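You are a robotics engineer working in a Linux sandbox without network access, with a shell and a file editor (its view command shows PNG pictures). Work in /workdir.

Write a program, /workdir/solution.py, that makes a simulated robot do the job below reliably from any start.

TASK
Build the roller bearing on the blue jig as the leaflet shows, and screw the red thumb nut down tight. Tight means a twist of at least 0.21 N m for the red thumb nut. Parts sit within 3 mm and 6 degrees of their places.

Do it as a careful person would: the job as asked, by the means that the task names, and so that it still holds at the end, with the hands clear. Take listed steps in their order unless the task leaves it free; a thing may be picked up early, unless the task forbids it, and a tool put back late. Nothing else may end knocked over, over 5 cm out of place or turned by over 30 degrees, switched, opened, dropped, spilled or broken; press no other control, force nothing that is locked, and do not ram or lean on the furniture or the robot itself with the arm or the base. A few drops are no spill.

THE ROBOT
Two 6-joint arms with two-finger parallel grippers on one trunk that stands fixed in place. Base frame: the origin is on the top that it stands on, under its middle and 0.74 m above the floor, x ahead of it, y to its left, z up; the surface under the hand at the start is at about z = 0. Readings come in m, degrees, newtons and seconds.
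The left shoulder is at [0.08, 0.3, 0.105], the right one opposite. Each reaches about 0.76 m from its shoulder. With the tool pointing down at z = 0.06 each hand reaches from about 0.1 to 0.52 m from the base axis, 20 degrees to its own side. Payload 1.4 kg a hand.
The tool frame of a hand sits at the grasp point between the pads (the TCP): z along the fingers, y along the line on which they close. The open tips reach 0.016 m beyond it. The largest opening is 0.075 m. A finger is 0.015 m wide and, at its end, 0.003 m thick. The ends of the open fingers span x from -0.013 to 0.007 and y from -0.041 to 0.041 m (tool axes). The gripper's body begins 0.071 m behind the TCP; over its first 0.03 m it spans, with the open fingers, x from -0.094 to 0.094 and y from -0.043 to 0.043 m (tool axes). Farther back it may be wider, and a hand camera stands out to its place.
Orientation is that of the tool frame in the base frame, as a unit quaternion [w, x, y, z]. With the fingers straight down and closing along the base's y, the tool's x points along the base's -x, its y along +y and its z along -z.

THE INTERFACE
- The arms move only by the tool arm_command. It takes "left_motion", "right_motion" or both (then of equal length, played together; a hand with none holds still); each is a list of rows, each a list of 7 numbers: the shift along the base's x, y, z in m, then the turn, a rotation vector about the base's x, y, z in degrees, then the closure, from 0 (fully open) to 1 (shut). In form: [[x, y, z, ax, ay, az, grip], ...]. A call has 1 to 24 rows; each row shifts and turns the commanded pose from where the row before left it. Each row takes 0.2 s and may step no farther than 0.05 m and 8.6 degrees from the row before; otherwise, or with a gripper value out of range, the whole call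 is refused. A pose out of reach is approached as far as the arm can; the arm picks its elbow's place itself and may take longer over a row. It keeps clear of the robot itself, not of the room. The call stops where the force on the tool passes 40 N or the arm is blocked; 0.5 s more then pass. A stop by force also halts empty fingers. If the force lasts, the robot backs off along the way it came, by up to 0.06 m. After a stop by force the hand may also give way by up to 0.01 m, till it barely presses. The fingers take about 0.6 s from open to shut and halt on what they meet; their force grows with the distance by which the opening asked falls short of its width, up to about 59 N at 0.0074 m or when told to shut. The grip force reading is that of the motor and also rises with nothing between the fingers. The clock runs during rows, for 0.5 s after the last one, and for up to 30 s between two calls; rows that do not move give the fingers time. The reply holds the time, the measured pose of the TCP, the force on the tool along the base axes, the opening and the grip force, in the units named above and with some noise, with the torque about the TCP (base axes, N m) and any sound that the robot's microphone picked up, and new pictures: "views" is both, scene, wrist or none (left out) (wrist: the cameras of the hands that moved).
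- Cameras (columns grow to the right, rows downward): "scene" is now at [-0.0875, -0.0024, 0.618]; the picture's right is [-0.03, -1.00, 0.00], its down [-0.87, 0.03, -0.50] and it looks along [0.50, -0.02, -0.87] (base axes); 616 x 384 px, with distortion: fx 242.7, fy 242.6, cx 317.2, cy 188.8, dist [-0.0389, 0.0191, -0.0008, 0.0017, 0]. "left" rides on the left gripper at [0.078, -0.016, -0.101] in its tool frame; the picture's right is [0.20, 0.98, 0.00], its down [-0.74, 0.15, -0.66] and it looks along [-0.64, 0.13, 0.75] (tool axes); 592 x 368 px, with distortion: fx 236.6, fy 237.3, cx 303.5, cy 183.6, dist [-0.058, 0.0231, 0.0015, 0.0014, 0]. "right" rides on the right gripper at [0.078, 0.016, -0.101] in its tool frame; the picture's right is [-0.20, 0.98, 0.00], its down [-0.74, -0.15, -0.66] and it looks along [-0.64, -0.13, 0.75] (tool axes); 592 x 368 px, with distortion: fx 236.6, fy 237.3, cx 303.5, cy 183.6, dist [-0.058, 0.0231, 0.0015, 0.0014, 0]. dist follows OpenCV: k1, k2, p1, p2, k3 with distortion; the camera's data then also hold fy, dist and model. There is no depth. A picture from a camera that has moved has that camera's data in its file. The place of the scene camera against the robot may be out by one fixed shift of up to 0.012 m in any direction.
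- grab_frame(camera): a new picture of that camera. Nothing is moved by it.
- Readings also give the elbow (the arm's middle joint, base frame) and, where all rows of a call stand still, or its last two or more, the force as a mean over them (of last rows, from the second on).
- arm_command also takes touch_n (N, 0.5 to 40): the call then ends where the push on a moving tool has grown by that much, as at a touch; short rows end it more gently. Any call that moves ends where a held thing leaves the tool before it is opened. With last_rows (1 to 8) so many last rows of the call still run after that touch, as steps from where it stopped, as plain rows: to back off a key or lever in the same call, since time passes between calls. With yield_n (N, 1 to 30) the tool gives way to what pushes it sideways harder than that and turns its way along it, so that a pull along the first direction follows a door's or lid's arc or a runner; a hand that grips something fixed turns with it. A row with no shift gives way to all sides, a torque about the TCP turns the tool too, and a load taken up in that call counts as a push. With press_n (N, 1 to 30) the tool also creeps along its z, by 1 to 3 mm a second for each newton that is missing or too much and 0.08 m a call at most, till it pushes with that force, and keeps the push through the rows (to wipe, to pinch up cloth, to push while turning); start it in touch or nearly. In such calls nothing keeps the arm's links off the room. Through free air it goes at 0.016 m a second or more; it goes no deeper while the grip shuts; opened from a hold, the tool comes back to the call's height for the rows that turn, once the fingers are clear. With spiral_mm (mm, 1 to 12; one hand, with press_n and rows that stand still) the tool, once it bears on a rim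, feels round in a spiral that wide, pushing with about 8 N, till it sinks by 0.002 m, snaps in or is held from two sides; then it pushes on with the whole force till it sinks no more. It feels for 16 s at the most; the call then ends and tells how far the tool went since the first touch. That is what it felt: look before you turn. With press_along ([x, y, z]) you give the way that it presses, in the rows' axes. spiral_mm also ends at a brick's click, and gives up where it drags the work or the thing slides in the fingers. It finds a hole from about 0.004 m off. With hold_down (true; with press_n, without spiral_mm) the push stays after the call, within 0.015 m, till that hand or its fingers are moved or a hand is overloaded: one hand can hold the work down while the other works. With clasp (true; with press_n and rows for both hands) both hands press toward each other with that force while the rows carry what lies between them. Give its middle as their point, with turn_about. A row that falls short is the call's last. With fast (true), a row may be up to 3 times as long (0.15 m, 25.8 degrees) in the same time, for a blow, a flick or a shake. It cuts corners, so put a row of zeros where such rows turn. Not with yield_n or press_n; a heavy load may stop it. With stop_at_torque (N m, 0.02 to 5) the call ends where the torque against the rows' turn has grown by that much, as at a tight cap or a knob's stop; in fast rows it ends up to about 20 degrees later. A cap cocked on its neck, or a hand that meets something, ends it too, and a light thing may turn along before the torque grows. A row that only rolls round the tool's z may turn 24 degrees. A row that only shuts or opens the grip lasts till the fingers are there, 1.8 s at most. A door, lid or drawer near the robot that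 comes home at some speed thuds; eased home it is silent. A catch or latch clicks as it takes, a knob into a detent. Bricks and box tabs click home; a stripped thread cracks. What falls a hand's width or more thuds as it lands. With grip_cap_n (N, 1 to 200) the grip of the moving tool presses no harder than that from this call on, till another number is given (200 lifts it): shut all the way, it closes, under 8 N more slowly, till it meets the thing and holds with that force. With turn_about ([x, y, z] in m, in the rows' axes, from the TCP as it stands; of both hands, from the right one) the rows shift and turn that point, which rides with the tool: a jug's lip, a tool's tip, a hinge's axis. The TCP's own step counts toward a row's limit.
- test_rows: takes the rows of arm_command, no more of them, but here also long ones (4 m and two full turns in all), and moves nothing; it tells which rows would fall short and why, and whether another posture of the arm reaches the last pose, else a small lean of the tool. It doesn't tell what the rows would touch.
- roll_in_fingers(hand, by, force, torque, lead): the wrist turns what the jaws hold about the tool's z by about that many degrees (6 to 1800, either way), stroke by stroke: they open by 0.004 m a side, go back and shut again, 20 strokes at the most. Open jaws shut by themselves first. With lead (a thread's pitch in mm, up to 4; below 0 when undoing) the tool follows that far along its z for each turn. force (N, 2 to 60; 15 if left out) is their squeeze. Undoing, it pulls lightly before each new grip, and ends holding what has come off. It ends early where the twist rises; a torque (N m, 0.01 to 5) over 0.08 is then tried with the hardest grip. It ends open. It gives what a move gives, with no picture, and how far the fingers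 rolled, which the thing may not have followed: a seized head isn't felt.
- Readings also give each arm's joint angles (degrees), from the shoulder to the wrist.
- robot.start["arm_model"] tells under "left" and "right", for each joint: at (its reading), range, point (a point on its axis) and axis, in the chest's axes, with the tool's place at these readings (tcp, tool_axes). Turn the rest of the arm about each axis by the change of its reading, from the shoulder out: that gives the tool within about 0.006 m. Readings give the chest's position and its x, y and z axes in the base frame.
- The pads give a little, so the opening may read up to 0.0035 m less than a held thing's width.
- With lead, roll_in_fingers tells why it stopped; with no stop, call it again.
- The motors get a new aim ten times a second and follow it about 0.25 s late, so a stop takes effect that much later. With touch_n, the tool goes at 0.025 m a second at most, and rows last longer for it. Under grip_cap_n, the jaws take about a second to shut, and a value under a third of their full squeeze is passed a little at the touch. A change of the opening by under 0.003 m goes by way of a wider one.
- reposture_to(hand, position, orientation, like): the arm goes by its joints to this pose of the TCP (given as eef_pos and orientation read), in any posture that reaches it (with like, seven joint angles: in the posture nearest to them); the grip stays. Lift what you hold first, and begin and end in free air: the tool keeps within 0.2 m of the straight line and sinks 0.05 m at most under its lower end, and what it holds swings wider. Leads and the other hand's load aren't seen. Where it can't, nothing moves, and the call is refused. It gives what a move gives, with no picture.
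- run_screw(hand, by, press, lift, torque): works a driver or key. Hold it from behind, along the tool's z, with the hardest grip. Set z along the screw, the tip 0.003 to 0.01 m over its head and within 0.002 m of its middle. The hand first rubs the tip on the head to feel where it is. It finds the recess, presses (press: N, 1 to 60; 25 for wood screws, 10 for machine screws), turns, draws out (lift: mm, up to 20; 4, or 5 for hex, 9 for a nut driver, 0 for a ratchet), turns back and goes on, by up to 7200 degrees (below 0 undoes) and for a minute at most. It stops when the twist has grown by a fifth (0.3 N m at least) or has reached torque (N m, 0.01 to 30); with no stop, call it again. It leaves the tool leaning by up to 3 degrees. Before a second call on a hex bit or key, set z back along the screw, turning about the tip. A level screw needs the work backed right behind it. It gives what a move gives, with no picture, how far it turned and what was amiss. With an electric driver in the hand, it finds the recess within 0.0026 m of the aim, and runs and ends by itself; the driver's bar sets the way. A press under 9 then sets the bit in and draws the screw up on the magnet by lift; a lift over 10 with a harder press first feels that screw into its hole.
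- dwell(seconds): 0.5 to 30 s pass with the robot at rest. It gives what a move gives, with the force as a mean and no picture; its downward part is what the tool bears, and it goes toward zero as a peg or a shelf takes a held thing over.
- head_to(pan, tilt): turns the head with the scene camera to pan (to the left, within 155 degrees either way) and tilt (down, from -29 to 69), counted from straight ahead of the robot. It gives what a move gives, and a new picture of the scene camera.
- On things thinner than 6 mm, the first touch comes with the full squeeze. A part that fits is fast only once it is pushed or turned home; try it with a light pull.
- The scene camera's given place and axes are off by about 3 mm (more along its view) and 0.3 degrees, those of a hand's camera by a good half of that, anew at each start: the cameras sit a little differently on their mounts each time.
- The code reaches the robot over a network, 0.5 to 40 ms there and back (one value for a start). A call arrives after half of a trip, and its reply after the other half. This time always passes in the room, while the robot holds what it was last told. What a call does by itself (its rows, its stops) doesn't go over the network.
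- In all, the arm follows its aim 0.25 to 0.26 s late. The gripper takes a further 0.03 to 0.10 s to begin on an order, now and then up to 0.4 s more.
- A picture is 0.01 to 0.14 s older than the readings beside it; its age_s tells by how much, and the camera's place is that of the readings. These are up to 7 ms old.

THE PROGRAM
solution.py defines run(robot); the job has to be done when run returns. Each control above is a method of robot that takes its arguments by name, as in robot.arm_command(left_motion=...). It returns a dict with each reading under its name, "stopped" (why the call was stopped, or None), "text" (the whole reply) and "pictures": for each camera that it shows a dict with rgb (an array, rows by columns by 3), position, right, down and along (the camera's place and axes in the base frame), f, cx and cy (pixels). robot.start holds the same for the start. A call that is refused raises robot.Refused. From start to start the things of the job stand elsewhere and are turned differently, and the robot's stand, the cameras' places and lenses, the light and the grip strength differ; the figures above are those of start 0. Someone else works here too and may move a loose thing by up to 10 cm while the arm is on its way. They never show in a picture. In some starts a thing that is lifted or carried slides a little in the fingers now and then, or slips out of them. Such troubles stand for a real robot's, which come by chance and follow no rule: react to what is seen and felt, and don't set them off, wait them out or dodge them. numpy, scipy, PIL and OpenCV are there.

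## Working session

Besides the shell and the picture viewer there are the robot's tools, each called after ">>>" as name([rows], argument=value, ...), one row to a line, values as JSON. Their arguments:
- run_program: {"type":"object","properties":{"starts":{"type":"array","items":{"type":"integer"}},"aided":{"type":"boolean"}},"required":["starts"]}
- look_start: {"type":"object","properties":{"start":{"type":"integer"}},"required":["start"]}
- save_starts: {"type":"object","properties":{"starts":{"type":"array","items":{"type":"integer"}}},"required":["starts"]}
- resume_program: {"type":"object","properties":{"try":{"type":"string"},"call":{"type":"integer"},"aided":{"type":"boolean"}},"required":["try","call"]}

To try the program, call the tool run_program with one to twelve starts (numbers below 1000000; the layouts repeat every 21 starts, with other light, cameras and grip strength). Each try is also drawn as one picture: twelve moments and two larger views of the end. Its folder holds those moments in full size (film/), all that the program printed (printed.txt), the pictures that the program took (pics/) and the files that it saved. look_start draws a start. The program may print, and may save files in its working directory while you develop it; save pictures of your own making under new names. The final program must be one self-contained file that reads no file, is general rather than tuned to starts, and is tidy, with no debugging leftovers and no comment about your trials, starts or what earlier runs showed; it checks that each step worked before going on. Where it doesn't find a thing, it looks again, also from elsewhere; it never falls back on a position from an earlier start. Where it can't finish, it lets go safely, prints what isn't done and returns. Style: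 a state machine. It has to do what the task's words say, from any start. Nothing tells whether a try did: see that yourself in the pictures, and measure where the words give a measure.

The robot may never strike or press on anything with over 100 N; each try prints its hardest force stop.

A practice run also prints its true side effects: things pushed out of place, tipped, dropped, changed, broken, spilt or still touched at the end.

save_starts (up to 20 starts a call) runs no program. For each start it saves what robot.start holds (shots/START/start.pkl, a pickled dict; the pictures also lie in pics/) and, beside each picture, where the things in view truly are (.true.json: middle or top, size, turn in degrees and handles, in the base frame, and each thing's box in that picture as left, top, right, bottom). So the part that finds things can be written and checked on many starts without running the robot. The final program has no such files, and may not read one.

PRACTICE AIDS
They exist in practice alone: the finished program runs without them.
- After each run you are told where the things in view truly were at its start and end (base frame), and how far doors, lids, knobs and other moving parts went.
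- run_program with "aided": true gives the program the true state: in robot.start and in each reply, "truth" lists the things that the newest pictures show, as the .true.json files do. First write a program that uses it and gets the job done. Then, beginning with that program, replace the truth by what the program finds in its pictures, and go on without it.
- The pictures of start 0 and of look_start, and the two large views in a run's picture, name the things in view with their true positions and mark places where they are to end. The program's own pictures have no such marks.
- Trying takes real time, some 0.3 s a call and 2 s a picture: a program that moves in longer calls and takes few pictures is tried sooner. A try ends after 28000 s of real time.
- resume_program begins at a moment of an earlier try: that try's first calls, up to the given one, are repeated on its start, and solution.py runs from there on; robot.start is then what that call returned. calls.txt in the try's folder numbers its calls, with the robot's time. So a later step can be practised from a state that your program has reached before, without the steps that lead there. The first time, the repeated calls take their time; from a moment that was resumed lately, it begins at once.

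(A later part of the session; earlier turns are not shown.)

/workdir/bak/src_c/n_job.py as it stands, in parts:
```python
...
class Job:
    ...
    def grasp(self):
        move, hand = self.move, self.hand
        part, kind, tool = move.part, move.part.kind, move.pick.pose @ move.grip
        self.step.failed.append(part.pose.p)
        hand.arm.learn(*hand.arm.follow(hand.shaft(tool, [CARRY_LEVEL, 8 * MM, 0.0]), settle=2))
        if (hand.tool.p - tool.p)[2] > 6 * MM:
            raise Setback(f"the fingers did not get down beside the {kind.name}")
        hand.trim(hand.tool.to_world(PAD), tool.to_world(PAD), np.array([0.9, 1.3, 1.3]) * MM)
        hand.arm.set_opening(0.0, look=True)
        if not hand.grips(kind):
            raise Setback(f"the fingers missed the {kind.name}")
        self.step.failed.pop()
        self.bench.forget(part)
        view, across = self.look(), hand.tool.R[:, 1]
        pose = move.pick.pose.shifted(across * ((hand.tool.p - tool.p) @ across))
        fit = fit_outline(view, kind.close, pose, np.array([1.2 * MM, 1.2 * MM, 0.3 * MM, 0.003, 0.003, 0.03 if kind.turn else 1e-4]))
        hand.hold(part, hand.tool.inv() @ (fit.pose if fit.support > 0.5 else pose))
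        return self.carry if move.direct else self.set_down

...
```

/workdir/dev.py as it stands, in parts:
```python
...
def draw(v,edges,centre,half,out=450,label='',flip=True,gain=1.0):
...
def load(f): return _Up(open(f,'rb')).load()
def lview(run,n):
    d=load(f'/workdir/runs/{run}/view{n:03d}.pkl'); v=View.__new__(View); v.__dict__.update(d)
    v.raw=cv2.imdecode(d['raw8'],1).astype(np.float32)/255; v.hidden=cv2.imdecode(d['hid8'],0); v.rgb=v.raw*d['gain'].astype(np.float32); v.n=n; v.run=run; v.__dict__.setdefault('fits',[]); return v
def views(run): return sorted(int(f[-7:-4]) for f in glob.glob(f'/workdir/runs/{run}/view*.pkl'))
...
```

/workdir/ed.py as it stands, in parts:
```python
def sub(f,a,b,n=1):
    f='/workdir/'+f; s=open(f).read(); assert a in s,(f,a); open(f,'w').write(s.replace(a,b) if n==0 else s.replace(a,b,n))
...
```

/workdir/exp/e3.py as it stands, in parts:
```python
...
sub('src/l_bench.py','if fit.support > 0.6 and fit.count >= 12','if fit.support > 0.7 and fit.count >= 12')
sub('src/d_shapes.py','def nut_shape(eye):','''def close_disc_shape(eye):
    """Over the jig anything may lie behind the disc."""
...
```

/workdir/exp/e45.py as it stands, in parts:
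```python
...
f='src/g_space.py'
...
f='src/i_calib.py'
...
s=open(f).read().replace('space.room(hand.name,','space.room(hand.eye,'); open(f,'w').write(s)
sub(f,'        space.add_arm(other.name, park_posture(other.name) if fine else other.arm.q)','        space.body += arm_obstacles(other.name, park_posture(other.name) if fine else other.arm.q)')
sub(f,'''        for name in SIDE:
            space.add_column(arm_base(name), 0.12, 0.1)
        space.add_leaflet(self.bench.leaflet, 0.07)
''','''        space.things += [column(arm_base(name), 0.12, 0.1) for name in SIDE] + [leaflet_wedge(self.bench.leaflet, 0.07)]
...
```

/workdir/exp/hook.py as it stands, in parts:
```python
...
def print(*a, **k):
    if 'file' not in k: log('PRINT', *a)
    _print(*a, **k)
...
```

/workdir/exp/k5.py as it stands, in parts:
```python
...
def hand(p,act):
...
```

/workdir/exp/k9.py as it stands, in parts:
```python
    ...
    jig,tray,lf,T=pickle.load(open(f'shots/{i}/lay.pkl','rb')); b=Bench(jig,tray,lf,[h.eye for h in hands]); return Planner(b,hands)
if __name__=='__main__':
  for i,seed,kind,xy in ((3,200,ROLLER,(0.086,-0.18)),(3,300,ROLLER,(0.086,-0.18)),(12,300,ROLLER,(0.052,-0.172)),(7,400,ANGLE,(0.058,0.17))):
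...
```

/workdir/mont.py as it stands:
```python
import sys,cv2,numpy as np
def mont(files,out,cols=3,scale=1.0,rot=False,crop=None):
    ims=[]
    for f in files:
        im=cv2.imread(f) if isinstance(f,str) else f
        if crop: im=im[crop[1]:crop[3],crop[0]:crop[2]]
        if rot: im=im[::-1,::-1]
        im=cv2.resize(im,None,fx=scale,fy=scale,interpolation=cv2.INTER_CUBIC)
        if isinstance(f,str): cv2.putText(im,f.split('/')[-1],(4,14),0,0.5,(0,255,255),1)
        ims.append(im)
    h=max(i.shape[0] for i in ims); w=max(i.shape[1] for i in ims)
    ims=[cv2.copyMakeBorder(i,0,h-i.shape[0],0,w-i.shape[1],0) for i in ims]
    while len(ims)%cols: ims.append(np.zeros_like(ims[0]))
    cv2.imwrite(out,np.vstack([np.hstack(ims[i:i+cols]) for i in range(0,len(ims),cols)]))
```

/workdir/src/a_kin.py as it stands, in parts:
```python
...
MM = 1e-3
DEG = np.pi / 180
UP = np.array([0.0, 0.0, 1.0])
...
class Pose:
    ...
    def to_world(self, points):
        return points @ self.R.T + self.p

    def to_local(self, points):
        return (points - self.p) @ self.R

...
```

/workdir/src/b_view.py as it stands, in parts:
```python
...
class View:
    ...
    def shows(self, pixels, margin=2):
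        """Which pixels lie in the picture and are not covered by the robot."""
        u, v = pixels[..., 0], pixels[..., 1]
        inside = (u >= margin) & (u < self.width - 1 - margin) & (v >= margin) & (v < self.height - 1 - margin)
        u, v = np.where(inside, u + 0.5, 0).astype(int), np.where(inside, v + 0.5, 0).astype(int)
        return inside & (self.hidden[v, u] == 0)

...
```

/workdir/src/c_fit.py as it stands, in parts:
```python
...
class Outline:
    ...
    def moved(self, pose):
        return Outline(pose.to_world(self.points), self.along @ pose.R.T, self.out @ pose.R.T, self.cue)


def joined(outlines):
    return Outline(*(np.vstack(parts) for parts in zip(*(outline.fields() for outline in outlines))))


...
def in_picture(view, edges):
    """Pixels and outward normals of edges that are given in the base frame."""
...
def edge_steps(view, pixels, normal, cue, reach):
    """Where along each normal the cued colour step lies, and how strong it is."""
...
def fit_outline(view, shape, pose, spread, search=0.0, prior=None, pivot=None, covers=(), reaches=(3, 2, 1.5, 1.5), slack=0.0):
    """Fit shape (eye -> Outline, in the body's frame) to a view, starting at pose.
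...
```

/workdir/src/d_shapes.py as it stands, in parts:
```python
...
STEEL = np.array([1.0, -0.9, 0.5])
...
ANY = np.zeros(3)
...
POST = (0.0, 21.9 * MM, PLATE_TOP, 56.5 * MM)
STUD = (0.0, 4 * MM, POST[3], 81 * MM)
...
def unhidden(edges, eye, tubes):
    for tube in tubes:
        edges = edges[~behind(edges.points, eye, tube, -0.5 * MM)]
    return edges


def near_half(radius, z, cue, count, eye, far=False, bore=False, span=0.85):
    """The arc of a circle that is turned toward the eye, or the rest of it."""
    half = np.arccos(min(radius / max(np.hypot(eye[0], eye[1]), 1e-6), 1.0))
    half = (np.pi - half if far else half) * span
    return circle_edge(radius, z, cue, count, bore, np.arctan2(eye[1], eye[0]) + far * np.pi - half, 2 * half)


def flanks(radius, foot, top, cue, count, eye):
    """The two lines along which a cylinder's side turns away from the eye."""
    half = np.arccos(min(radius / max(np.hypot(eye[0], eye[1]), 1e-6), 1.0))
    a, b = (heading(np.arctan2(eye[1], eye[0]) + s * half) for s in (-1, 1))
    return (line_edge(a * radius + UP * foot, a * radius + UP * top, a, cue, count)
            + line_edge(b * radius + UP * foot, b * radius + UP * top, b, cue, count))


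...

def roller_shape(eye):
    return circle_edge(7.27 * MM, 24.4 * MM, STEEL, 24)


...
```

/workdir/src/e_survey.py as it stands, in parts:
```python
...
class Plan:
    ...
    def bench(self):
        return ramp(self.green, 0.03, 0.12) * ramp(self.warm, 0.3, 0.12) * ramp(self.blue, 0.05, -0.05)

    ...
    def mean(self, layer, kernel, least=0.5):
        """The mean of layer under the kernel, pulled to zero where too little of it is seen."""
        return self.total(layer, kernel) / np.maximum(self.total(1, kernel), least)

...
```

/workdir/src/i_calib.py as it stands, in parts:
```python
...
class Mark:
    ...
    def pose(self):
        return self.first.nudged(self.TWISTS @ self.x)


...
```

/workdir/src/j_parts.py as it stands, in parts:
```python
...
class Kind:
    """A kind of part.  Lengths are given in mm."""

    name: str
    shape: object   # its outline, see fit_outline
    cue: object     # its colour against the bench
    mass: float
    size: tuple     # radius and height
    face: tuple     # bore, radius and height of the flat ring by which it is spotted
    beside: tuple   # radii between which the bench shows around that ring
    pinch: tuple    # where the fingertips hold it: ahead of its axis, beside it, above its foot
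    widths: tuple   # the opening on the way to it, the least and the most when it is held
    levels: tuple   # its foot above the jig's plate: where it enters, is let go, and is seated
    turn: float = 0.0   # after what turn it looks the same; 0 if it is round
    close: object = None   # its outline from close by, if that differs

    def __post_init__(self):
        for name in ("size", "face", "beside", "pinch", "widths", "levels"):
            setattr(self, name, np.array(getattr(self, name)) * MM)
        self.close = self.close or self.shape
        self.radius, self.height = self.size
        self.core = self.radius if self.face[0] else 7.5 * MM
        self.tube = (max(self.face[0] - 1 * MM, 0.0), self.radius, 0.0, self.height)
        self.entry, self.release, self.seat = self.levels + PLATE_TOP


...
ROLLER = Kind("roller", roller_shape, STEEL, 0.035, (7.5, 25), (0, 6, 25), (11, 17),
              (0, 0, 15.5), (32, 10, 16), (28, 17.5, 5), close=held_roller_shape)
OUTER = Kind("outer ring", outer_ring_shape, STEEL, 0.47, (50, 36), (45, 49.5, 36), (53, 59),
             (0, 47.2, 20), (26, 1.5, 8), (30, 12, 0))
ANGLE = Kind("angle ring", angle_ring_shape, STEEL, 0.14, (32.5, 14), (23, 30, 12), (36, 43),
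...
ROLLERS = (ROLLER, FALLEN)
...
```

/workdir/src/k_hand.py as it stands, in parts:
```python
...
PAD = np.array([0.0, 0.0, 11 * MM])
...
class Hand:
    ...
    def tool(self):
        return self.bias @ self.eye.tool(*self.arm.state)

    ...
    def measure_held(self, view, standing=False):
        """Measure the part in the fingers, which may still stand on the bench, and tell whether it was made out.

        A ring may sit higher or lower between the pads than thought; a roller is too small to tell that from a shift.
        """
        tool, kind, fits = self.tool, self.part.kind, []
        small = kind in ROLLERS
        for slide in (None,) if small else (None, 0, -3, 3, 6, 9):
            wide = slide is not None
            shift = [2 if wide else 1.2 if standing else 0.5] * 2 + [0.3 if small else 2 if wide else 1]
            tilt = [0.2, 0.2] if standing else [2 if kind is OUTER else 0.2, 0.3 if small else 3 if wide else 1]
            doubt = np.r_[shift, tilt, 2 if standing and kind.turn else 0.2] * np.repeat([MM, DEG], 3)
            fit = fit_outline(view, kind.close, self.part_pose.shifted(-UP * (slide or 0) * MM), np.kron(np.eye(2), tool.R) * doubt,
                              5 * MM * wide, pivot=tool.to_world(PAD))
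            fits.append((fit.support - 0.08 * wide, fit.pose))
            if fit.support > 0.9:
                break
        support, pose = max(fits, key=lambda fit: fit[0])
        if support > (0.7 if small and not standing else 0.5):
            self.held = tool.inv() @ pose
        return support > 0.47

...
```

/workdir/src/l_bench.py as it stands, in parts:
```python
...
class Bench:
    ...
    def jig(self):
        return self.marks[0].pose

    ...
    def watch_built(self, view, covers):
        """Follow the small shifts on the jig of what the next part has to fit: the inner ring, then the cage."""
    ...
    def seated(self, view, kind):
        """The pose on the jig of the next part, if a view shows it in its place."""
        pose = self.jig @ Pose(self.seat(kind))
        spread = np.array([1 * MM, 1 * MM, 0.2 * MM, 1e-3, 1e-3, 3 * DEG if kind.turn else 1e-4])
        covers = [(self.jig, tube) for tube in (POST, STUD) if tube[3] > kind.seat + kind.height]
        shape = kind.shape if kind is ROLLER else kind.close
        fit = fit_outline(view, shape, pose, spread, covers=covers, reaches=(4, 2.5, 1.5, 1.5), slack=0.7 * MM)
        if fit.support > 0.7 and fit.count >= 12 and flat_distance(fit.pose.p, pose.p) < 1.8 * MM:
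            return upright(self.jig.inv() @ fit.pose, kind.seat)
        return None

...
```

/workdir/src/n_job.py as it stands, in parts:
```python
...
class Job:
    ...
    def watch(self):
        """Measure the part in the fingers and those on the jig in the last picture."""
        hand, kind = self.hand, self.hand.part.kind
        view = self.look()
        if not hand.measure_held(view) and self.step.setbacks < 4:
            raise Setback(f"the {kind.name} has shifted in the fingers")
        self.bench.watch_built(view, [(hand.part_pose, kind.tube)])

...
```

View /workdir/v/a.png

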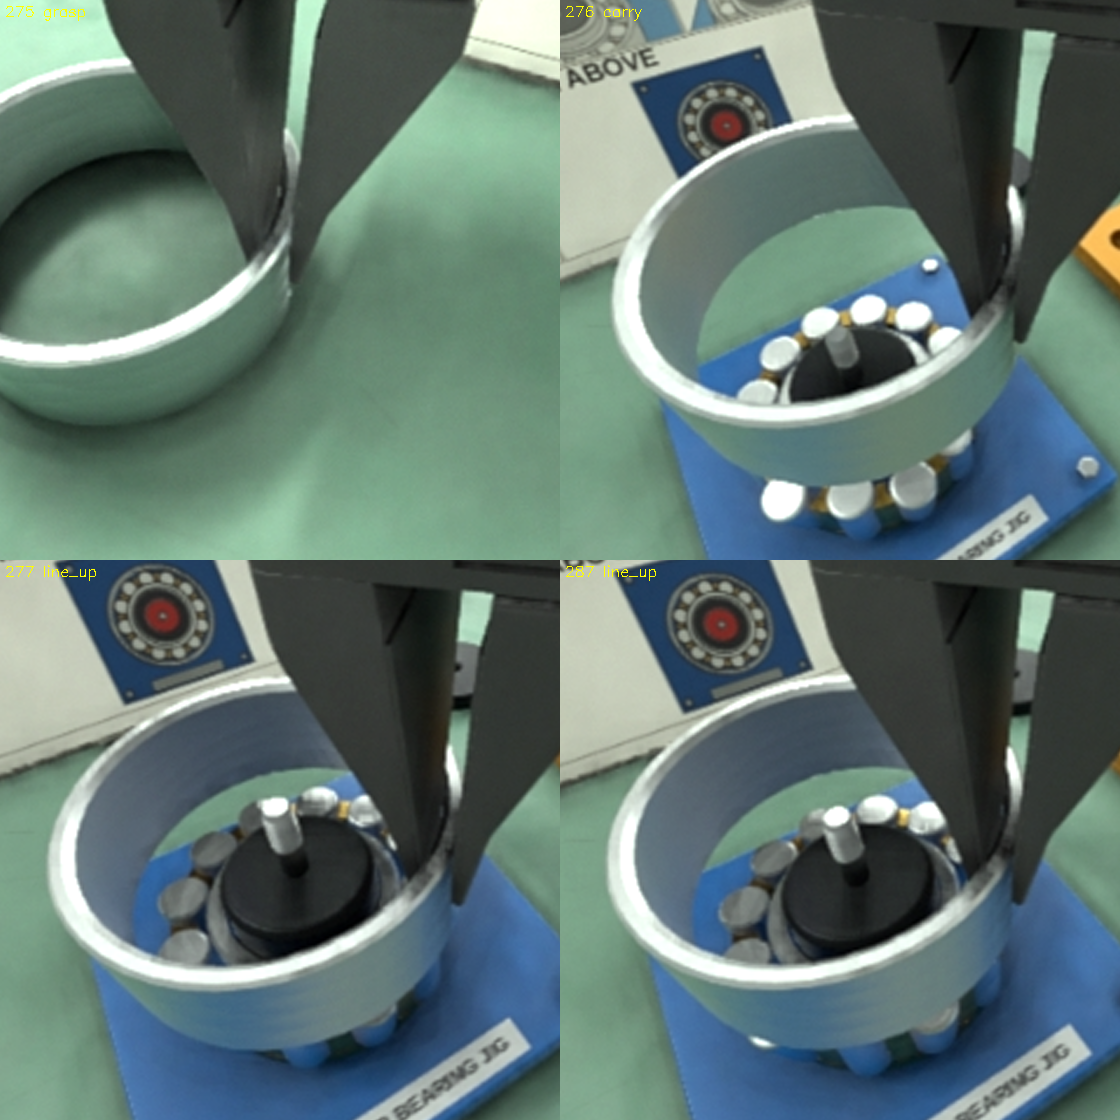

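```bash
cd /workdir && cat > exp/o2.py <<'E'
from dev import *
import os
data=[]
for run in sorted(os.listdir('runs')):
    if run<'030' : continue
    for n in views(run):
        d=load(f'runs/{run}/view{n:03d}.pkl')
        if d.get('kind') is OUTER and d.get('truth'):
            T={t['name']:t for t in d['truth']}
            if 'wide outer ring' not in T: continue
            data.append((run,n))
            P=d['tool']@d['held']; c=P.to_world(UP*0.018)
            g=lambda k: np.array(T[k]['centre'])*1e3 if k in T else np.full(3,np.nan)
            jn=[k for k in T if 'jig' in k]
            cage=(d['jig']@d['built'][1][1]).p*1e3
            sup=[round(f[5],2) for f in d.get('fits',[]) if f[1]=='outer_ring_shape']
            print(run,n,d['phase'][:5],d['hand'][0],'ring err',(c*1e3-g('wide outer ring')).round(1),'cage err',(cage-g('brass cage'))[:2].round(1),'jig err',(d['jig'].p*1e3-g(jn[0]))[:2].round(1) if jn else None,'tilt',(P.R[:2,2]/DEG).round(1),'sup',sup[:2])
pickle.dump(data,open('exp/outer_views.pkl','wb'))
E
PYTHONPATH=. python3 exp/o2.py | awk 'NR%1==0' | cut -c1-170 | awk '{k=$1; c[k]++; if (c[k]<=9) print}'
```

```text
Traceback (most recent call last):
  File "/workdir/exp/o2.py", line 1, in <module>
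    from dev import *
  File "/workdir/dev.py", line 3, in <module>
    exec(''.join(open(f).read() for f in sorted(glob.glob('/workdir/src/*.py'))))
    ~~~~^^^^^^^^^^^^^^^^^^^^^^^^^^^^^^^^^^^^^^^^^^^^^^^^^^^^^^^^^^^^^^^^^^^^^^^^^
  File "<string>", line 11, in <module>
ModuleNotFoundError: No module named 'cv2'
```

```bash
cd /workdir && python3 exp/o2.py | cut -c1-170 | awk '{k=$1; c[k]++; if (c[k]<=8) print}'
```

```text
030_start107 300 carry r ring err [ 6.9 -0.2 -2.2] cage err [10.8  0.8] jig err None tilt [-0.  -0.1] sup [0.12, 0.08]
030_start107 301 set_d r ring err [ 6.6 -2.5  0.2] cage err [10.8  0.8] jig err None tilt [0.4 0.1] sup []
030_start107 307 carry r ring err [ 5.2  0.2 -2.3] cage err [10.8  0.8] jig err None tilt [-0.1 -0.1] sup [0.07, 0.05]
030_start107 308 set_d r ring err [ 5.  -3.1  0.4] cage err [10.9  0.8] jig err None tilt [-0.2 -0.3] sup []
030_start107 315 carry r ring err [ 8.   0.7 -3. ] cage err [10.9  0.8] jig err None tilt [ 0.1 -0.1] sup [0.3, 0.12]
030_start107 316 set_d r ring err [ 7.3 -1.2 -0.7] cage err [10.9  0.8] jig err None tilt [-0.1 -0.1] sup []
030_start107 323 carry r ring err [ 7.2  0.5 -3. ] cage err [11.   0.8] jig err None tilt [-0.1 -0.1] sup [0.1, 0.09]
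030_start107 324 line_ r ring err [ 7.8 -0.1 -3.1] cage err [11.1  1.2] jig err None tilt [-1.  -0.4] sup [0.18, 0.07]
032_start126 264 carry l ring err [2.1 0.8 2.4] cage err [3.8 0.3] jig err None tilt [1.  0.4] sup [0.62, 0.62]
032_start126 265 line_ l ring err [2.  0.4 2.2] cage err [4.7 0.5] jig err None tilt [-0.8  0.7] sup [0.67, 0.66]
032_start126 268 line_ l ring err [ 2.6 -0.   2.2] cage err [4.7 0.5] jig err None tilt [-0.2  1.9] sup [0.64, 0.64]
032_start126 273 line_ l ring err [2.2 0.1 2.4] cage err [4.6 0.6] jig err None tilt [-1.   1.1] sup [0.64, 0.65]
032_start126 279 line_ l ring err [2.8 0.3 2.5] cage err [4.6 0.6] jig err None tilt [-1.   1.1] sup [0.61, 0.62]
032_start126 287 line_ l ring err [ 2.7 -1.1  2.6] cage err [4.6 0.6] jig err None tilt [-0.9  1. ] sup [0.6, 0.61]
034_start110 302 carry l ring err [-5.3  5.3  1. ] cage err [-3.7  4.9] jig err None tilt [0.2 0.8] sup [0.73, 0.7]
034_start110 303 line_ l ring err [-4.1  5.4  1.1] cage err [-3.7  4.7] jig err None tilt [-1.4  0.7] sup [0.64, 0.7]
034_start111 242 carry l ring err [ 2.2 -1.7  2.8] cage err [ 4.  -2.6] jig err None tilt [0.5 0.6] sup [0.69, 0.67]
034_start111 243 line_ l ring err [ 3.2 -2.3  1.3] cage err [ 3.8 -2.4] jig err None tilt [-1.3  0.7] sup [0.76, 0.76]
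034_start115 301 carry l ring err [ 7.8 -4.8  1.8] cage err [ 8.4 -6. ] jig err None tilt [0.3 0.1] sup [0.72, 0.75]
034_start115 302 line_ l ring err [ 8.1 -4.5  2.1] cage err [ 8.6 -6.3] jig err None tilt [-1.2  0.3] sup [0.75, 0.76]
034_start115 309 line_ l ring err [ 7.4 -4.6  2.4] cage err [ 9.  -6.5] jig err None tilt [-1.8 -0. ] sup [0.74, 0.74]
034_start115 312 line_ l ring err [ 7.3 -4.4  3. ] cage err [ 8.7 -6.5] jig err None tilt [-1.   0.3] sup [0.74, 0.74]
034_start115 316 line_ l ring err [ 7.6 -4.5  2.5] cage err [ 8.4 -6.5] jig err None tilt [-1.2  0.1] sup [0.74, 0.75]
034_start115 326 line_ l ring err [ 7.8 -4.2  3.2] cage err [ 9.  -6.6] jig err None tilt [-1.5  0.1] sup [0.74, 0.74]
034_start115 328 line_ l ring err [ 7.  -3.8  2.8] cage err [ 9.  -6.6] jig err None tilt [-1.4  0. ] sup [0.73, 0.73]
034_start115 334 set_d l ring err [13.4 -5.4  4. ] cage err [ 8.2 -6.2] jig err None tilt [ 0.7 -0.6] sup []
035_start112 338 carry l ring err [1.5 1.7 0.9] cage err [3.6 1.3] jig err None tilt [0.1 1.5] sup [0.71, 0.72]
035_start112 339 line_ l ring err [3.1 0.8 1. ] cage err [3.6 1.4] jig err None tilt [-1.4  1.3] sup [0.78, 0.78]
035_start112 348 line_ l ring err [3.3 1.1 0.9] cage err [3.8 1.3] jig err None tilt [-0.3  1.5] sup [0.76, 0.79]
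035_start116 276 carry l ring err [-0.2  0.4  1.9] cage err [ 1.7 -0.9] jig err None tilt [-0.3  1.4] sup [0.75, 0.74]
035_start116 277 line_ l ring err [-0.  -0.9  1.7] cage err [ 1.7 -0.8] jig err None tilt [-0.8  0.5] sup [0.87, 0.84]
035_start116 285 line_ l ring err [-0.6 -0.5  0.5] cage err [ 2.  -0.9] jig err None tilt [-0.4  1.3] sup [0.81, 0.81]
035_start116 287 line_ l ring err [-1.1 -0.6  0.9] cage err [ 0.5 -0.8] jig err None tilt [-1.   0.7] sup [0.84, 0.79]
035_start116 296 line_ l ring err [-0.4 -0.6  1.3] cage err [ 0.8 -0.7] jig err None tilt [-0.8  1.2] sup [0.83, 0.82]
035_start116 306 line_ l ring err [0.2 0.  1.2] cage err [ 0.8 -0.6] jig err None tilt [-0.8  0.5] sup [0.8, 0.82]
035_start116 316 line_ l ring err [ 0.9 -0.6  0.9] cage err [ 1.4 -0.5] jig err None tilt [-0.8  1. ] sup [0.8, 0.76]
035_start116 324 line_ l ring err [-0.8 -0.2  0.5] cage err [ 1.8 -1.1] jig err None tilt [-0.4  0.7] sup [0.81, 0.81]
035_start118 273 carry l ring err [-2.6  0.4  1.4] cage err [-0.7  0.5] jig err None tilt [0.1 0.2] sup [0.75, 0.75]
035_start118 274 line_ l ring err [-1.2  1.4  0.7] cage err [-0.6  0.5] jig err None tilt [-1.2  0.2] sup [0.77, 0.76]
035_start118 283 line_ l ring err [-0.6  0.9  0.9] cage err [0.3 0.6] jig err None tilt [-1.9 -0.3] sup [0.77, 0.68]
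035_start119 268 set_d l ring err [0.6 0.1 1.8] cage err [0.1 0.9] jig err None tilt [ 0.3 -0. ] sup []
035_start119 274 carry l ring err [-1.4  0.2  2.5] cage err [0.2 0.8] jig err None tilt [0.1 0.4] sup [0.83, 0.87]
035_start119 275 line_ l ring err [-0.6  0.9  1.3] cage err [0.3 0.7] jig err None tilt [-1.1  0.5] sup [0.89, 0.89]
035_start129 408 carry l ring err [-0.1  0.2  1.3] cage err [ 1.3 -1.2] jig err None tilt [0.4 0.6] sup [0.84, 0.86]
035_start129 409 line_ l ring err [ 1.  -0.5  1. ] cage err [ 1.5 -1.5] jig err None tilt [-0.9  0.6] sup [0.88, 0.89]
```

```bash
cd /workdir && cat > exp/o3.py <<'E'
from dev import *
data=[d for d in pickle.load(open('exp/outer_views.pkl','rb')) if not d[0].startswith('030')]
V=[]; cnt={}
for run,n in data:
    v=lview(run,n)
    if v.phase not in ('carry','line_up'): continue
    cnt[run]=cnt.get(run,0)+1
    if cnt[run]>4: continue
    V.append(v)
def groups(eye,c=1.0,b=44.3):
    h=c/2
    G=[near_half((50-h)*MM,(36-h)*MM,ANY,40,eye,far=True,span=0.9), near_half((b+h)*MM,(36-h)*MM,ANY,30,eye,bore=True),
       near_half((50-h)*MM,h*MM,ANY,30,eye,span=0.9), unhidden(near_half((b+h)*MM,h*MM,ANY,30,eye,far=True,bore=True,span=0.6),eye,[(b*MM,50*MM,0,36*MM)]),
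       flanks(50*MM,3*MM,32*MM,ANY,8,eye),
       near_half(49.5*MM,35.5*MM,STEEL,30,eye), near_half(44.4*MM,35*MM,STEEL,30,eye,far=True,bore=True)]
    return G
def evaluate(shape,show=False,label=''):
    out=[]; ims=[]; offs=[]
    for v in V:
        T={t['name']:np.array(t['centre']) for t in v.truth}
        doubt=np.r_[2,2,2,2,2,0.2]*np.repeat([MM,DEG],3)
        P=v.tool@v.held
        cov=[(v.jig,POST),(v.jig,STUD)]
        f=fit_outline(v,shape,P,np.kron(np.eye(2),v.tool.R)*doubt,pivot=v.tool.to_world(PAD),covers=cov,reaches=(4,3,2,1.5,1.5))
        cage=(v.jig@v.built[1][1]).p
        e=f.pose.to_world(UP*0.018)-T['wide outer ring']; e[:2]-=(cage-T['brass cage'])[:2]
        e0=P.to_world(UP*0.018)-T['wide outer ring']; e0[:2]-=(cage-T['brass cage'])[:2]
        out.append(np.r_[e*1e3,f.support,e0*1e3,f.pose.R[:2,2]/DEG])
        o=[]
        for g in groups(f.pose.to_local(v.pose.p)):
            g=g.moved(f.pose); px,nm=in_picture(v,g); s=v.shows(px)
            if s.sum()<3: o.append(np.nan); continue
            off,st=edge_steps(v,px[s],nm[s],g.cue[s],2); o.append(np.median(off[st>0.05]) if (st>0.05).any() else np.nan)
        offs.append(o)
        if show: print(v.run[-3:],v.n,out[-1].round(2),np.round(o,2))
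        ims.append(draw(v,[shape(f.pose.to_local(v.pose.p)).moved(f.pose)],f.pose.to_world(UP*0.018),0.07,560,f'{v.run} {v.n}'))
    out=np.array(out); print(label,'mean',out.mean(0).round(2),'sd',out.std(0).round(2),'offs',np.nanmean(offs,0).round(2))
    return ims
if __name__=='__main__':
    ims=evaluate(lambda eye: joined(groups(eye)[:5]),True)
    mont([ims[i] for i in (1,7,10,19)],'v/a.png',2)
    for c in (0.5,1.5,2):
        evaluate(lambda eye: joined(groups(eye,c)[:5]),label=f'c={c}')
    evaluate(lambda eye: joined(groups(eye,1)),label='all')
E
python3 exp/o3.py
```

```text
126 264 [-0.24  0.28  0.52  0.85 -1.77  0.44  2.42  0.1   0.81] [-0.07 -0.08  0.05 -0.3  -0.53 -0.04 -1.5 ]
126 265 [-1.78  0.13  0.94  0.9  -2.63 -0.11  2.19 -2.3   0.68] [-0.05  0.12  0.14 -0.48 -0.17 -1.54 -1.23]
126 268 [-1.34 -0.18  0.68  0.92 -2.09 -0.55  2.21 -1.71  1.36] [-0.1   0.19  0.1  -0.25 -0.12 -1.55 -1.3 ]
126 273 [-1.7  -0.13  1.07  0.89 -2.44 -0.5   2.44 -2.55  0.48] [-0.09  0.04  0.09 -0.51 -0.17 -1.5  -1.32]
110 302 [-0.63  0.26  0.95  0.78 -1.56  0.36  0.95 -0.04  0.86] [-0.12  0.11  0.38 -0.83 -0.3   0.63  1.02]
110 303 [-0.84  0.71  1.2   0.88 -0.37  0.65  1.12 -2.14  1.11] [-0.19 -0.06  0.11 -0.42 -0.54 -1.33  1.2 ]
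111 242 [-1.06  0.42  1.56  0.89 -1.76  0.84  2.77 -0.13  0.01] [-0.15  0.05  0.09 -0.35 -0.15 -0.09  0.94]
111 243 [-0.09  0.27  0.73  0.9  -0.54  0.11  1.29 -1.79 -0.04] [-0.21  0.11  0.13 -0.31  0.1  -0.15  1.3 ]
115 301 [-0.06  1.3   1.34  0.8  -0.55  1.14  1.84  0.69 -0.32] [-0.2   0.15  0.28 -0.62 -0.81  0.92  0.95]
115 302 [-0.53  1.22  1.44  0.76 -0.49  1.77  2.06  0.05  1.22] [-0.04  0.17  0.42 -0.79 -0.87  1.16  1.32]
115 309 [-1.46  1.21  1.31  0.71 -1.54  1.94  2.37 -0.45  1.17] [-0.08  0.14  0.35 -0.75 -0.91  1.11  1.34]
115 312 [-1.36  1.25  1.85  0.79 -1.49  2.1   2.99  0.12  1.63] [-0.19  0.11  0.5  -0.8  -0.87  1.1   0.53]
112 338 [-1.63 -0.74  1.22  0.91 -2.17  0.39  0.94  0.39  1.5 ] [-0.14  0.03  0.14 -0.44  0.15  0.45  0.42]
112 339 [-0.48 -0.61  1.23  0.92 -0.44 -0.57  1.   -1.22  0.98] [-0.2   0.05  0.17 -0.52 -0.01  0.16  1.11]
112 348 [-0.86 -0.32  1.34  0.94 -0.51 -0.24  0.88 -0.06  1.12] [-0.19  0.04  0.15 -0.58 -0.01  0.27  1.09]
116 276 [-1.    0.41  1.24  0.89 -1.94  1.31  1.85 -0.91  1.04] [-0.16  0.04  0.11 -0.29  0.09 -0.07  0.86]
116 277 [-1.38  0.04  1.33  0.92 -1.72 -0.12  1.65 -0.95  0.03] [-0.11  0.2   0.05 -0.54  0.07  0.31  1.16]
116 285 [-2.25  0.47  0.16  0.94 -2.64  0.46  0.47 -0.79  0.53] [-0.17  0.06  0.1  -0.47  0.07 -0.26  1.21]
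116 287 [-1.16  0.32  0.95  0.85 -1.58  0.22  0.85 -1.49 -0.1 ] [-0.19  0.06  0.12 -0.3   0.12  0.06  1.29]
118 273 [-0.81  0.15  1.36  0.87 -1.91 -0.13  1.36 -0.12  0.33] [-0.15  0.1   0.34 -0.62 -0.28 -1.8   0.98]
118 274 [-0.75  1.09  1.09  0.78 -0.65  0.88  0.73 -0.72  0.67] [-0.16  0.1   0.31 -0.51 -0.65  0.65  1.28]
118 283 [-1.13  0.66  1.42  0.81 -0.81  0.31  0.87 -1.18 -0.11] [-0.16  0.14  0.3  -0.69 -0.62  0.32  0.9 ]
119 274 [-0.06 -0.09  1.5   0.78 -1.56 -0.61  2.47 -1.43  0.61] [-0.25  0.12  0.51 -0.92 -0.09  0.21  0.97]
119 275 [-0.8   0.27  1.85  0.78 -0.87  0.19  1.31 -0.93  0.5 ] [-0.2   0.09  0.31 -0.99 -0.19  0.92  0.95]
129 408 [-0.59  1.31  1.43  0.79 -1.4   1.47  1.32  0.09  0.79] [-0.21  0.15  0.22 -0.52 -0.48  1.09  1.26]
129 409 [-0.57  1.02  1.39  0.79 -0.56  0.98  0.95 -0.42  0.65] [-0.07  0.08  0.26 -1.01 -0.06  0.87  1.12]
 mean [-0.94  0.41  1.2   0.85 -1.38  0.49  1.59 -0.77  0.67] sd [0.55 0.58 0.37 0.06 0.71 0.77 0.7  0.86 0.52] offs [-0.15  0.09  0.22 -0.57 -0.28  0.07  0.69]
c=0.5 mean [-0.41  0.31  0.22  0.8  -1.38  0.49  1.59 -1.41  0.69] sd [0.5  0.49 0.5  0.06 0.71 0.77 0.7  0.82 0.65] offs [ 0.31  0.7   0.7  -0.39  0.04 -0.01  0.4 ]
c=1.5 mean [-1.45  0.52  1.6   0.81 -1.38  0.49  1.59  0.24  0.32] sd [0.63 0.76 1.   0.05 0.71 0.77 0.7  1.04 0.76] offs [-0.53 -0.61 -0.44 -0.97 -0.73 -0.91 -0.14]
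c=2 mean [-2.04  0.68  2.45  0.76 -1.38  0.49  1.59  0.86 -0.1 ] sd [0.8  0.6  0.98 0.05 0.71 0.77 0.7  1.07 0.89] offs [-1.01 -1.2  -1.05 -0.99 -1.33 -0.48 -0.17]
all mean [-0.95  0.39  1.09  0.72 -1.38  0.49  1.59 -0.76  0.75] sd [0.58 0.6  0.31 0.07 0.71 0.77 0.7  0.69 0.56] offs [-0.03  0.29  0.24 -0.59 -0.22  0.04  0.6 ]
```

View /workdir/v/a.png

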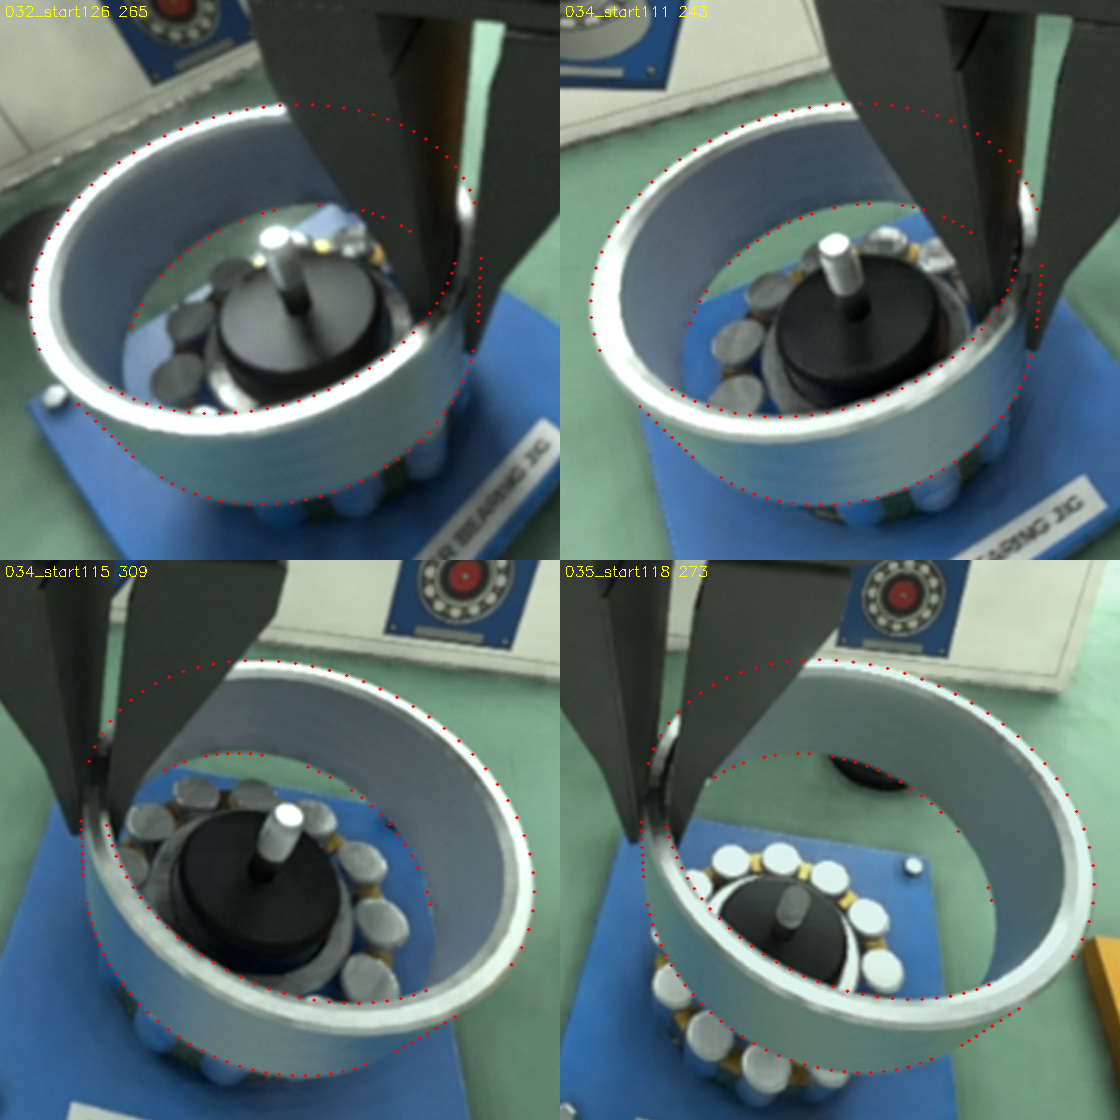

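```bash
cd /workdir && cat > exp/o4.py <<'E'
exec(open('exp/o3.py').read().split("if __name__")[0])
def groups(eye,p=None):
    p=P0 if p is None else p
    a,b,c,d,R=p
    return [near_half((50-a)*MM,(36-a)*MM,ANY,40,eye,far=True,span=0.9), near_half((44.3+b)*MM,(36-b)*MM,ANY,30,eye,bore=True),
       near_half((50-c)*MM,c*MM,ANY,30,eye,span=0.9), unhidden(near_half((44.3+d)*MM,d*MM,ANY,30,eye,far=True,bore=True,span=0.6),eye,[(44.3*MM,50*MM,0,36*MM)]),
       flanks(R*MM,3*MM,32*MM,ANY,8,eye)]
for P0 in ([0.35,0.6,0.3,0.85,50],[0.3,0.7,0.25,0.9,50],[0.25,0.7,0.2,0.95,50],[0.3,0.8,0.3,0.95,50.1]):
    evaluate(lambda eye: joined(groups(eye)),label=str(P0))
E
python3 exp/o4.py
```

```text
[0.35, 0.6, 0.3, 0.85, 50] mean [-0.59  0.26  0.39  0.89 -1.38  0.49  1.59 -0.39  0.56] sd [0.5  0.54 0.74 0.05 0.71 0.77 0.7  0.86 0.63] offs [-0.02  0.03  0.04   nan -0.03]
[0.3, 0.7, 0.25, 0.9, 50] mean [-0.49  0.25  0.32  0.89 -1.38  0.49  1.59 -0.33  0.53] sd [0.49 0.52 0.68 0.04 0.71 0.77 0.7  0.86 0.64] offs [-0.02  0.03  0.03   nan  0.06]
[0.25, 0.7, 0.2, 0.95, 50] mean [-0.42  0.21  0.21  0.89 -1.38  0.49  1.59 -0.38  0.59] sd [0.49 0.53 0.59 0.04 0.71 0.77 0.7  0.83 0.68] offs [-0.02  0.03  0.02   nan  0.13]
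[0.3, 0.8, 0.3, 0.95, 50.1] mean [-0.55  0.24  0.38  0.88 -1.38  0.49  1.59 -0.11  0.43] sd [0.5  0.58 0.79 0.04 0.71 0.77 0.7  0.9  0.69] offs [-0.    0.04  0.06   nan -0.12]<string>:37: RuntimeWarning: Mean of empty slice
```

```bash
cd /workdir && sed -i 's/(44.3\*MM,50\*MM,0,36\*MM)/(44.3*MM,50*MM,10*MM,36*MM)/; s/^for P0 in .*/for P0 in ([0.35,0.6,0.3,0.85,50],[0.2,0.7,0.2,0.95,50],[0.15,0.75,0.15,1.0,50.05],[0.1,0.8,0.1,1.1,50.1],[0.0,0.9,0.0,1.2,50.2]):/' exp/o4.py && python3 exp/o4.py
```

```text
[0.35, 0.6, 0.3, 0.85, 50] mean [-0.63  0.26  0.7   0.91 -1.38  0.49  1.59 -0.59  0.8 ] sd [0.5  0.49 0.37 0.03 0.71 0.77 0.7  0.84 0.52] offs [-0.11  0.07  0.12 -0.14  0.01]
[0.2, 0.7, 0.2, 0.95, 50] mean [-0.42  0.18  0.37  0.9  -1.38  0.49  1.59 -0.49  0.78] sd [0.49 0.47 0.38 0.03 0.71 0.77 0.7  0.84 0.53] offs [-0.14  0.08  0.1  -0.16  0.19]
[0.15, 0.75, 0.15, 1.0, 50.05] mean [-0.33  0.14  0.24  0.9  -1.38  0.49  1.59 -0.44  0.76] sd [0.48 0.47 0.38 0.03 0.71 0.77 0.7  0.85 0.54] offs [-0.14  0.07  0.09 -0.15  0.19]
[0.1, 0.8, 0.1, 1.1, 50.1] mean [-0.24  0.1   0.1   0.91 -1.38  0.49  1.59 -0.36  0.76] sd [0.48 0.47 0.36 0.02 0.71 0.77 0.7  0.84 0.55] offs [-0.09  0.06  0.08 -0.09  0.21]
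[0.0, 0.9, 0.0, 1.2, 50.2] mean [-0.04  0.01 -0.16  0.91 -1.38  0.49  1.59 -0.27  0.73] sd [0.48 0.47 0.37 0.03 0.71 0.77 0.7  0.84 0.56] offs [-0.08  0.06  0.06 -0.05  0.25]
```

```bash
cd /workdir && cat > exp/e48.py <<'E'
from ed import *
sub('d_shapes','''def roller_shape(eye):''','''def held_outer_ring_shape(eye):
    """The ring's silhouette; its bore is chamfered."""
    through = near_half(45.4 * MM, 1.1 * MM, ANY, 30, eye, far=True, bore=True, span=0.6)
    return (near_half(50 * MM, 36 * MM, ANY, 40, eye, far=True, span=0.9) + near_half(45.2 * MM, 35.1 * MM, ANY, 30, eye, bore=True)
            + near_half(50 * MM, 0.0, ANY, 30, eye, span=0.9) + flanks(50.1 * MM, 3 * MM, 32 * MM, ANY, 8, eye)
            + unhidden(through, eye, [(44.3 * MM, 50 * MM, 10 * MM, 36 * MM)]))


def roller_shape(eye):''')
sub('j_parts','''    close: object = None   # its outline from close by, if that differs
''','''    close: object = None   # its outline on the jig, if that differs
    held: object = None    # its outline in the fingers, if that differs again
''')
sub('j_parts','''        self.close = self.close or self.shape
''','''        self.close = self.close or self.shape
        self.held = self.held or self.close
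''')
sub('j_parts','close=held_roller_shape','held=held_roller_shape')
sub('j_parts','(26, 1.5, 8), (30, 12, 0))','(26, 1.5, 8), (30, 12, 0), held=held_outer_ring_shape)')
sub('k_hand','fit_outline(view, kind.close,','fit_outline(view, kind.held,')
sub('l_bench','''        shape = kind.shape if kind is ROLLER else kind.close
        fit = fit_outline(view, shape, pose,''','''        fit = fit_outline(view, kind.close, pose,''')
sub('n_job','''        self.bench.watch_built(view, [(hand.part_pose, kind.tube)])''','''        if kind is not OUTER:
            self.bench.watch_built(view, [(hand.part_pose, kind.tube)])''')
E
cat ed.py; python3 -c "exec(open('exp/e48.py').read())"
cat > exp/o5.py <<'E'
from dev import *
import os
names={'inner ring':'ribbed inner ring','cage':'brass cage','outer ring':'wide outer ring'}
rows={}
for run in sorted(os.listdir('runs')):
    if run<'032' : continue
    seen={}
    for n in views(run):
        d=load(f'runs/{run}/view{n:03d}.pkl')
        k=d.get('kind')
        if k is None or k in ROLLERS or not d.get('truth') or d['phase'] not in('line_up',): continue
        seen[k]=seen.get(k,0)+1
        if seen[k]>2: continue
        c=(d['tool']@d['held']).to_world(UP*k.height/2)
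        T=[t for t in d['truth'] if k.name in t['name']]
        if not T: continue
        sup=[f[5] for f in d.get('fits',[]) if f[0]=='measure_held']
        rows.setdefault(k.name,[]).append(np.r_[(c-T[0]['centre'])[2]*1e3,max(sup),len(sup)])
for k,r in rows.items():
    r=np.array(r); print(k,len(r),'z err %.2f sd %.2f'%(r[:,0].mean(),r[:,0].std()),'sup',r[:,1].round(2),'n fits',r[:,2].mean())
    print('    ',r[:,0].round(1))
E
python3 exp/o5.py
```

```text
def sub(f,a,b,n=1):
    f='/workdir/'+f; s=open(f).read(); assert a in s,(f,a); open(f,'w').write(s.replace(a,b) if n==0 else s.replace(a,b,n))
def block(f,a,b,new):
    """replace from the start of a up to (not including) the next b; b=None: to the end"""
    f='/workdir/'+f; s=open(f).read(); i=s.index(a); j=len(s) if b is None else s.index(b,i+len(a)); open(f,'w').write(s[:i]+new+s[j:])
inner ring 17 z err 1.19 sd 1.18 sup [0.59 0.6  0.82 0.71 0.67 0.72 0.7  0.72 0.73 0.65 0.81 0.79 0.78 0.68 0.63 0.6  0.82] n fits 6.0
     [0.9 5.1 0.9 1.  0.6 0.5 0.6 0.9 1.1 0.  1.  0.1 0.7 1.6 2.8 0.3 2. ]
cage 18 z err 0.63 sd 0.46 sup [0.85 0.82 0.84 0.77 0.8  0.89 0.86 0.88 0.82 0.85 0.87 0.84 0.83 0.85 0.85 0.76 0.89 0.86] n fits 6.0
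     [ 0.8  0.7  1.   1.4  1.2  1.2  0.9 -0.1  0.1  0.3  0.2  0.3  0.5  0.4  0.1  0.2  1.4  0.9]
outer ring 14 z err 1.37 sd 0.60 sup [0.67 0.67 0.7  0.77 0.76 0.75 0.8  0.79 0.89 0.82 0.77 0.77 0.89 0.89] n fits 6.0
     [2.2 2.2 1.1 1.3 2.1 2.4 1.  0.9 1.7 0.5 0.7 0.9 1.3 1. ]
angle ring 9 z err 2.74 sd 0.52 sup [0.56 0.64 0.82 0.66 0.76 0.75 0.66 0.67 0.73] n fits 6.0
     [1.7 3.1 3.1 3.2 2.5 2.7 3.2 3.1 2.1]Traceback (most recent call last):
  File "<string>", line 1, in <module>
    exec(open('exp/e48.py').read())
    ~~~~^^^^^^^^^^^^^^^^^^^^^^^^^^^
  File "<string>", line 2, in <module>
  File "/workdir/ed.py", line 2, in sub
    f='/workdir/'+f; s=open(f).read(); assert a in s,(f,a); open(f,'w').write(s.replace(a,b) if n==0 else s.replace(a,b,n))
                       ~~~~^^^
FileNotFoundError: [Errno 2] No such file or directory: '/workdir/d_shapes'
```

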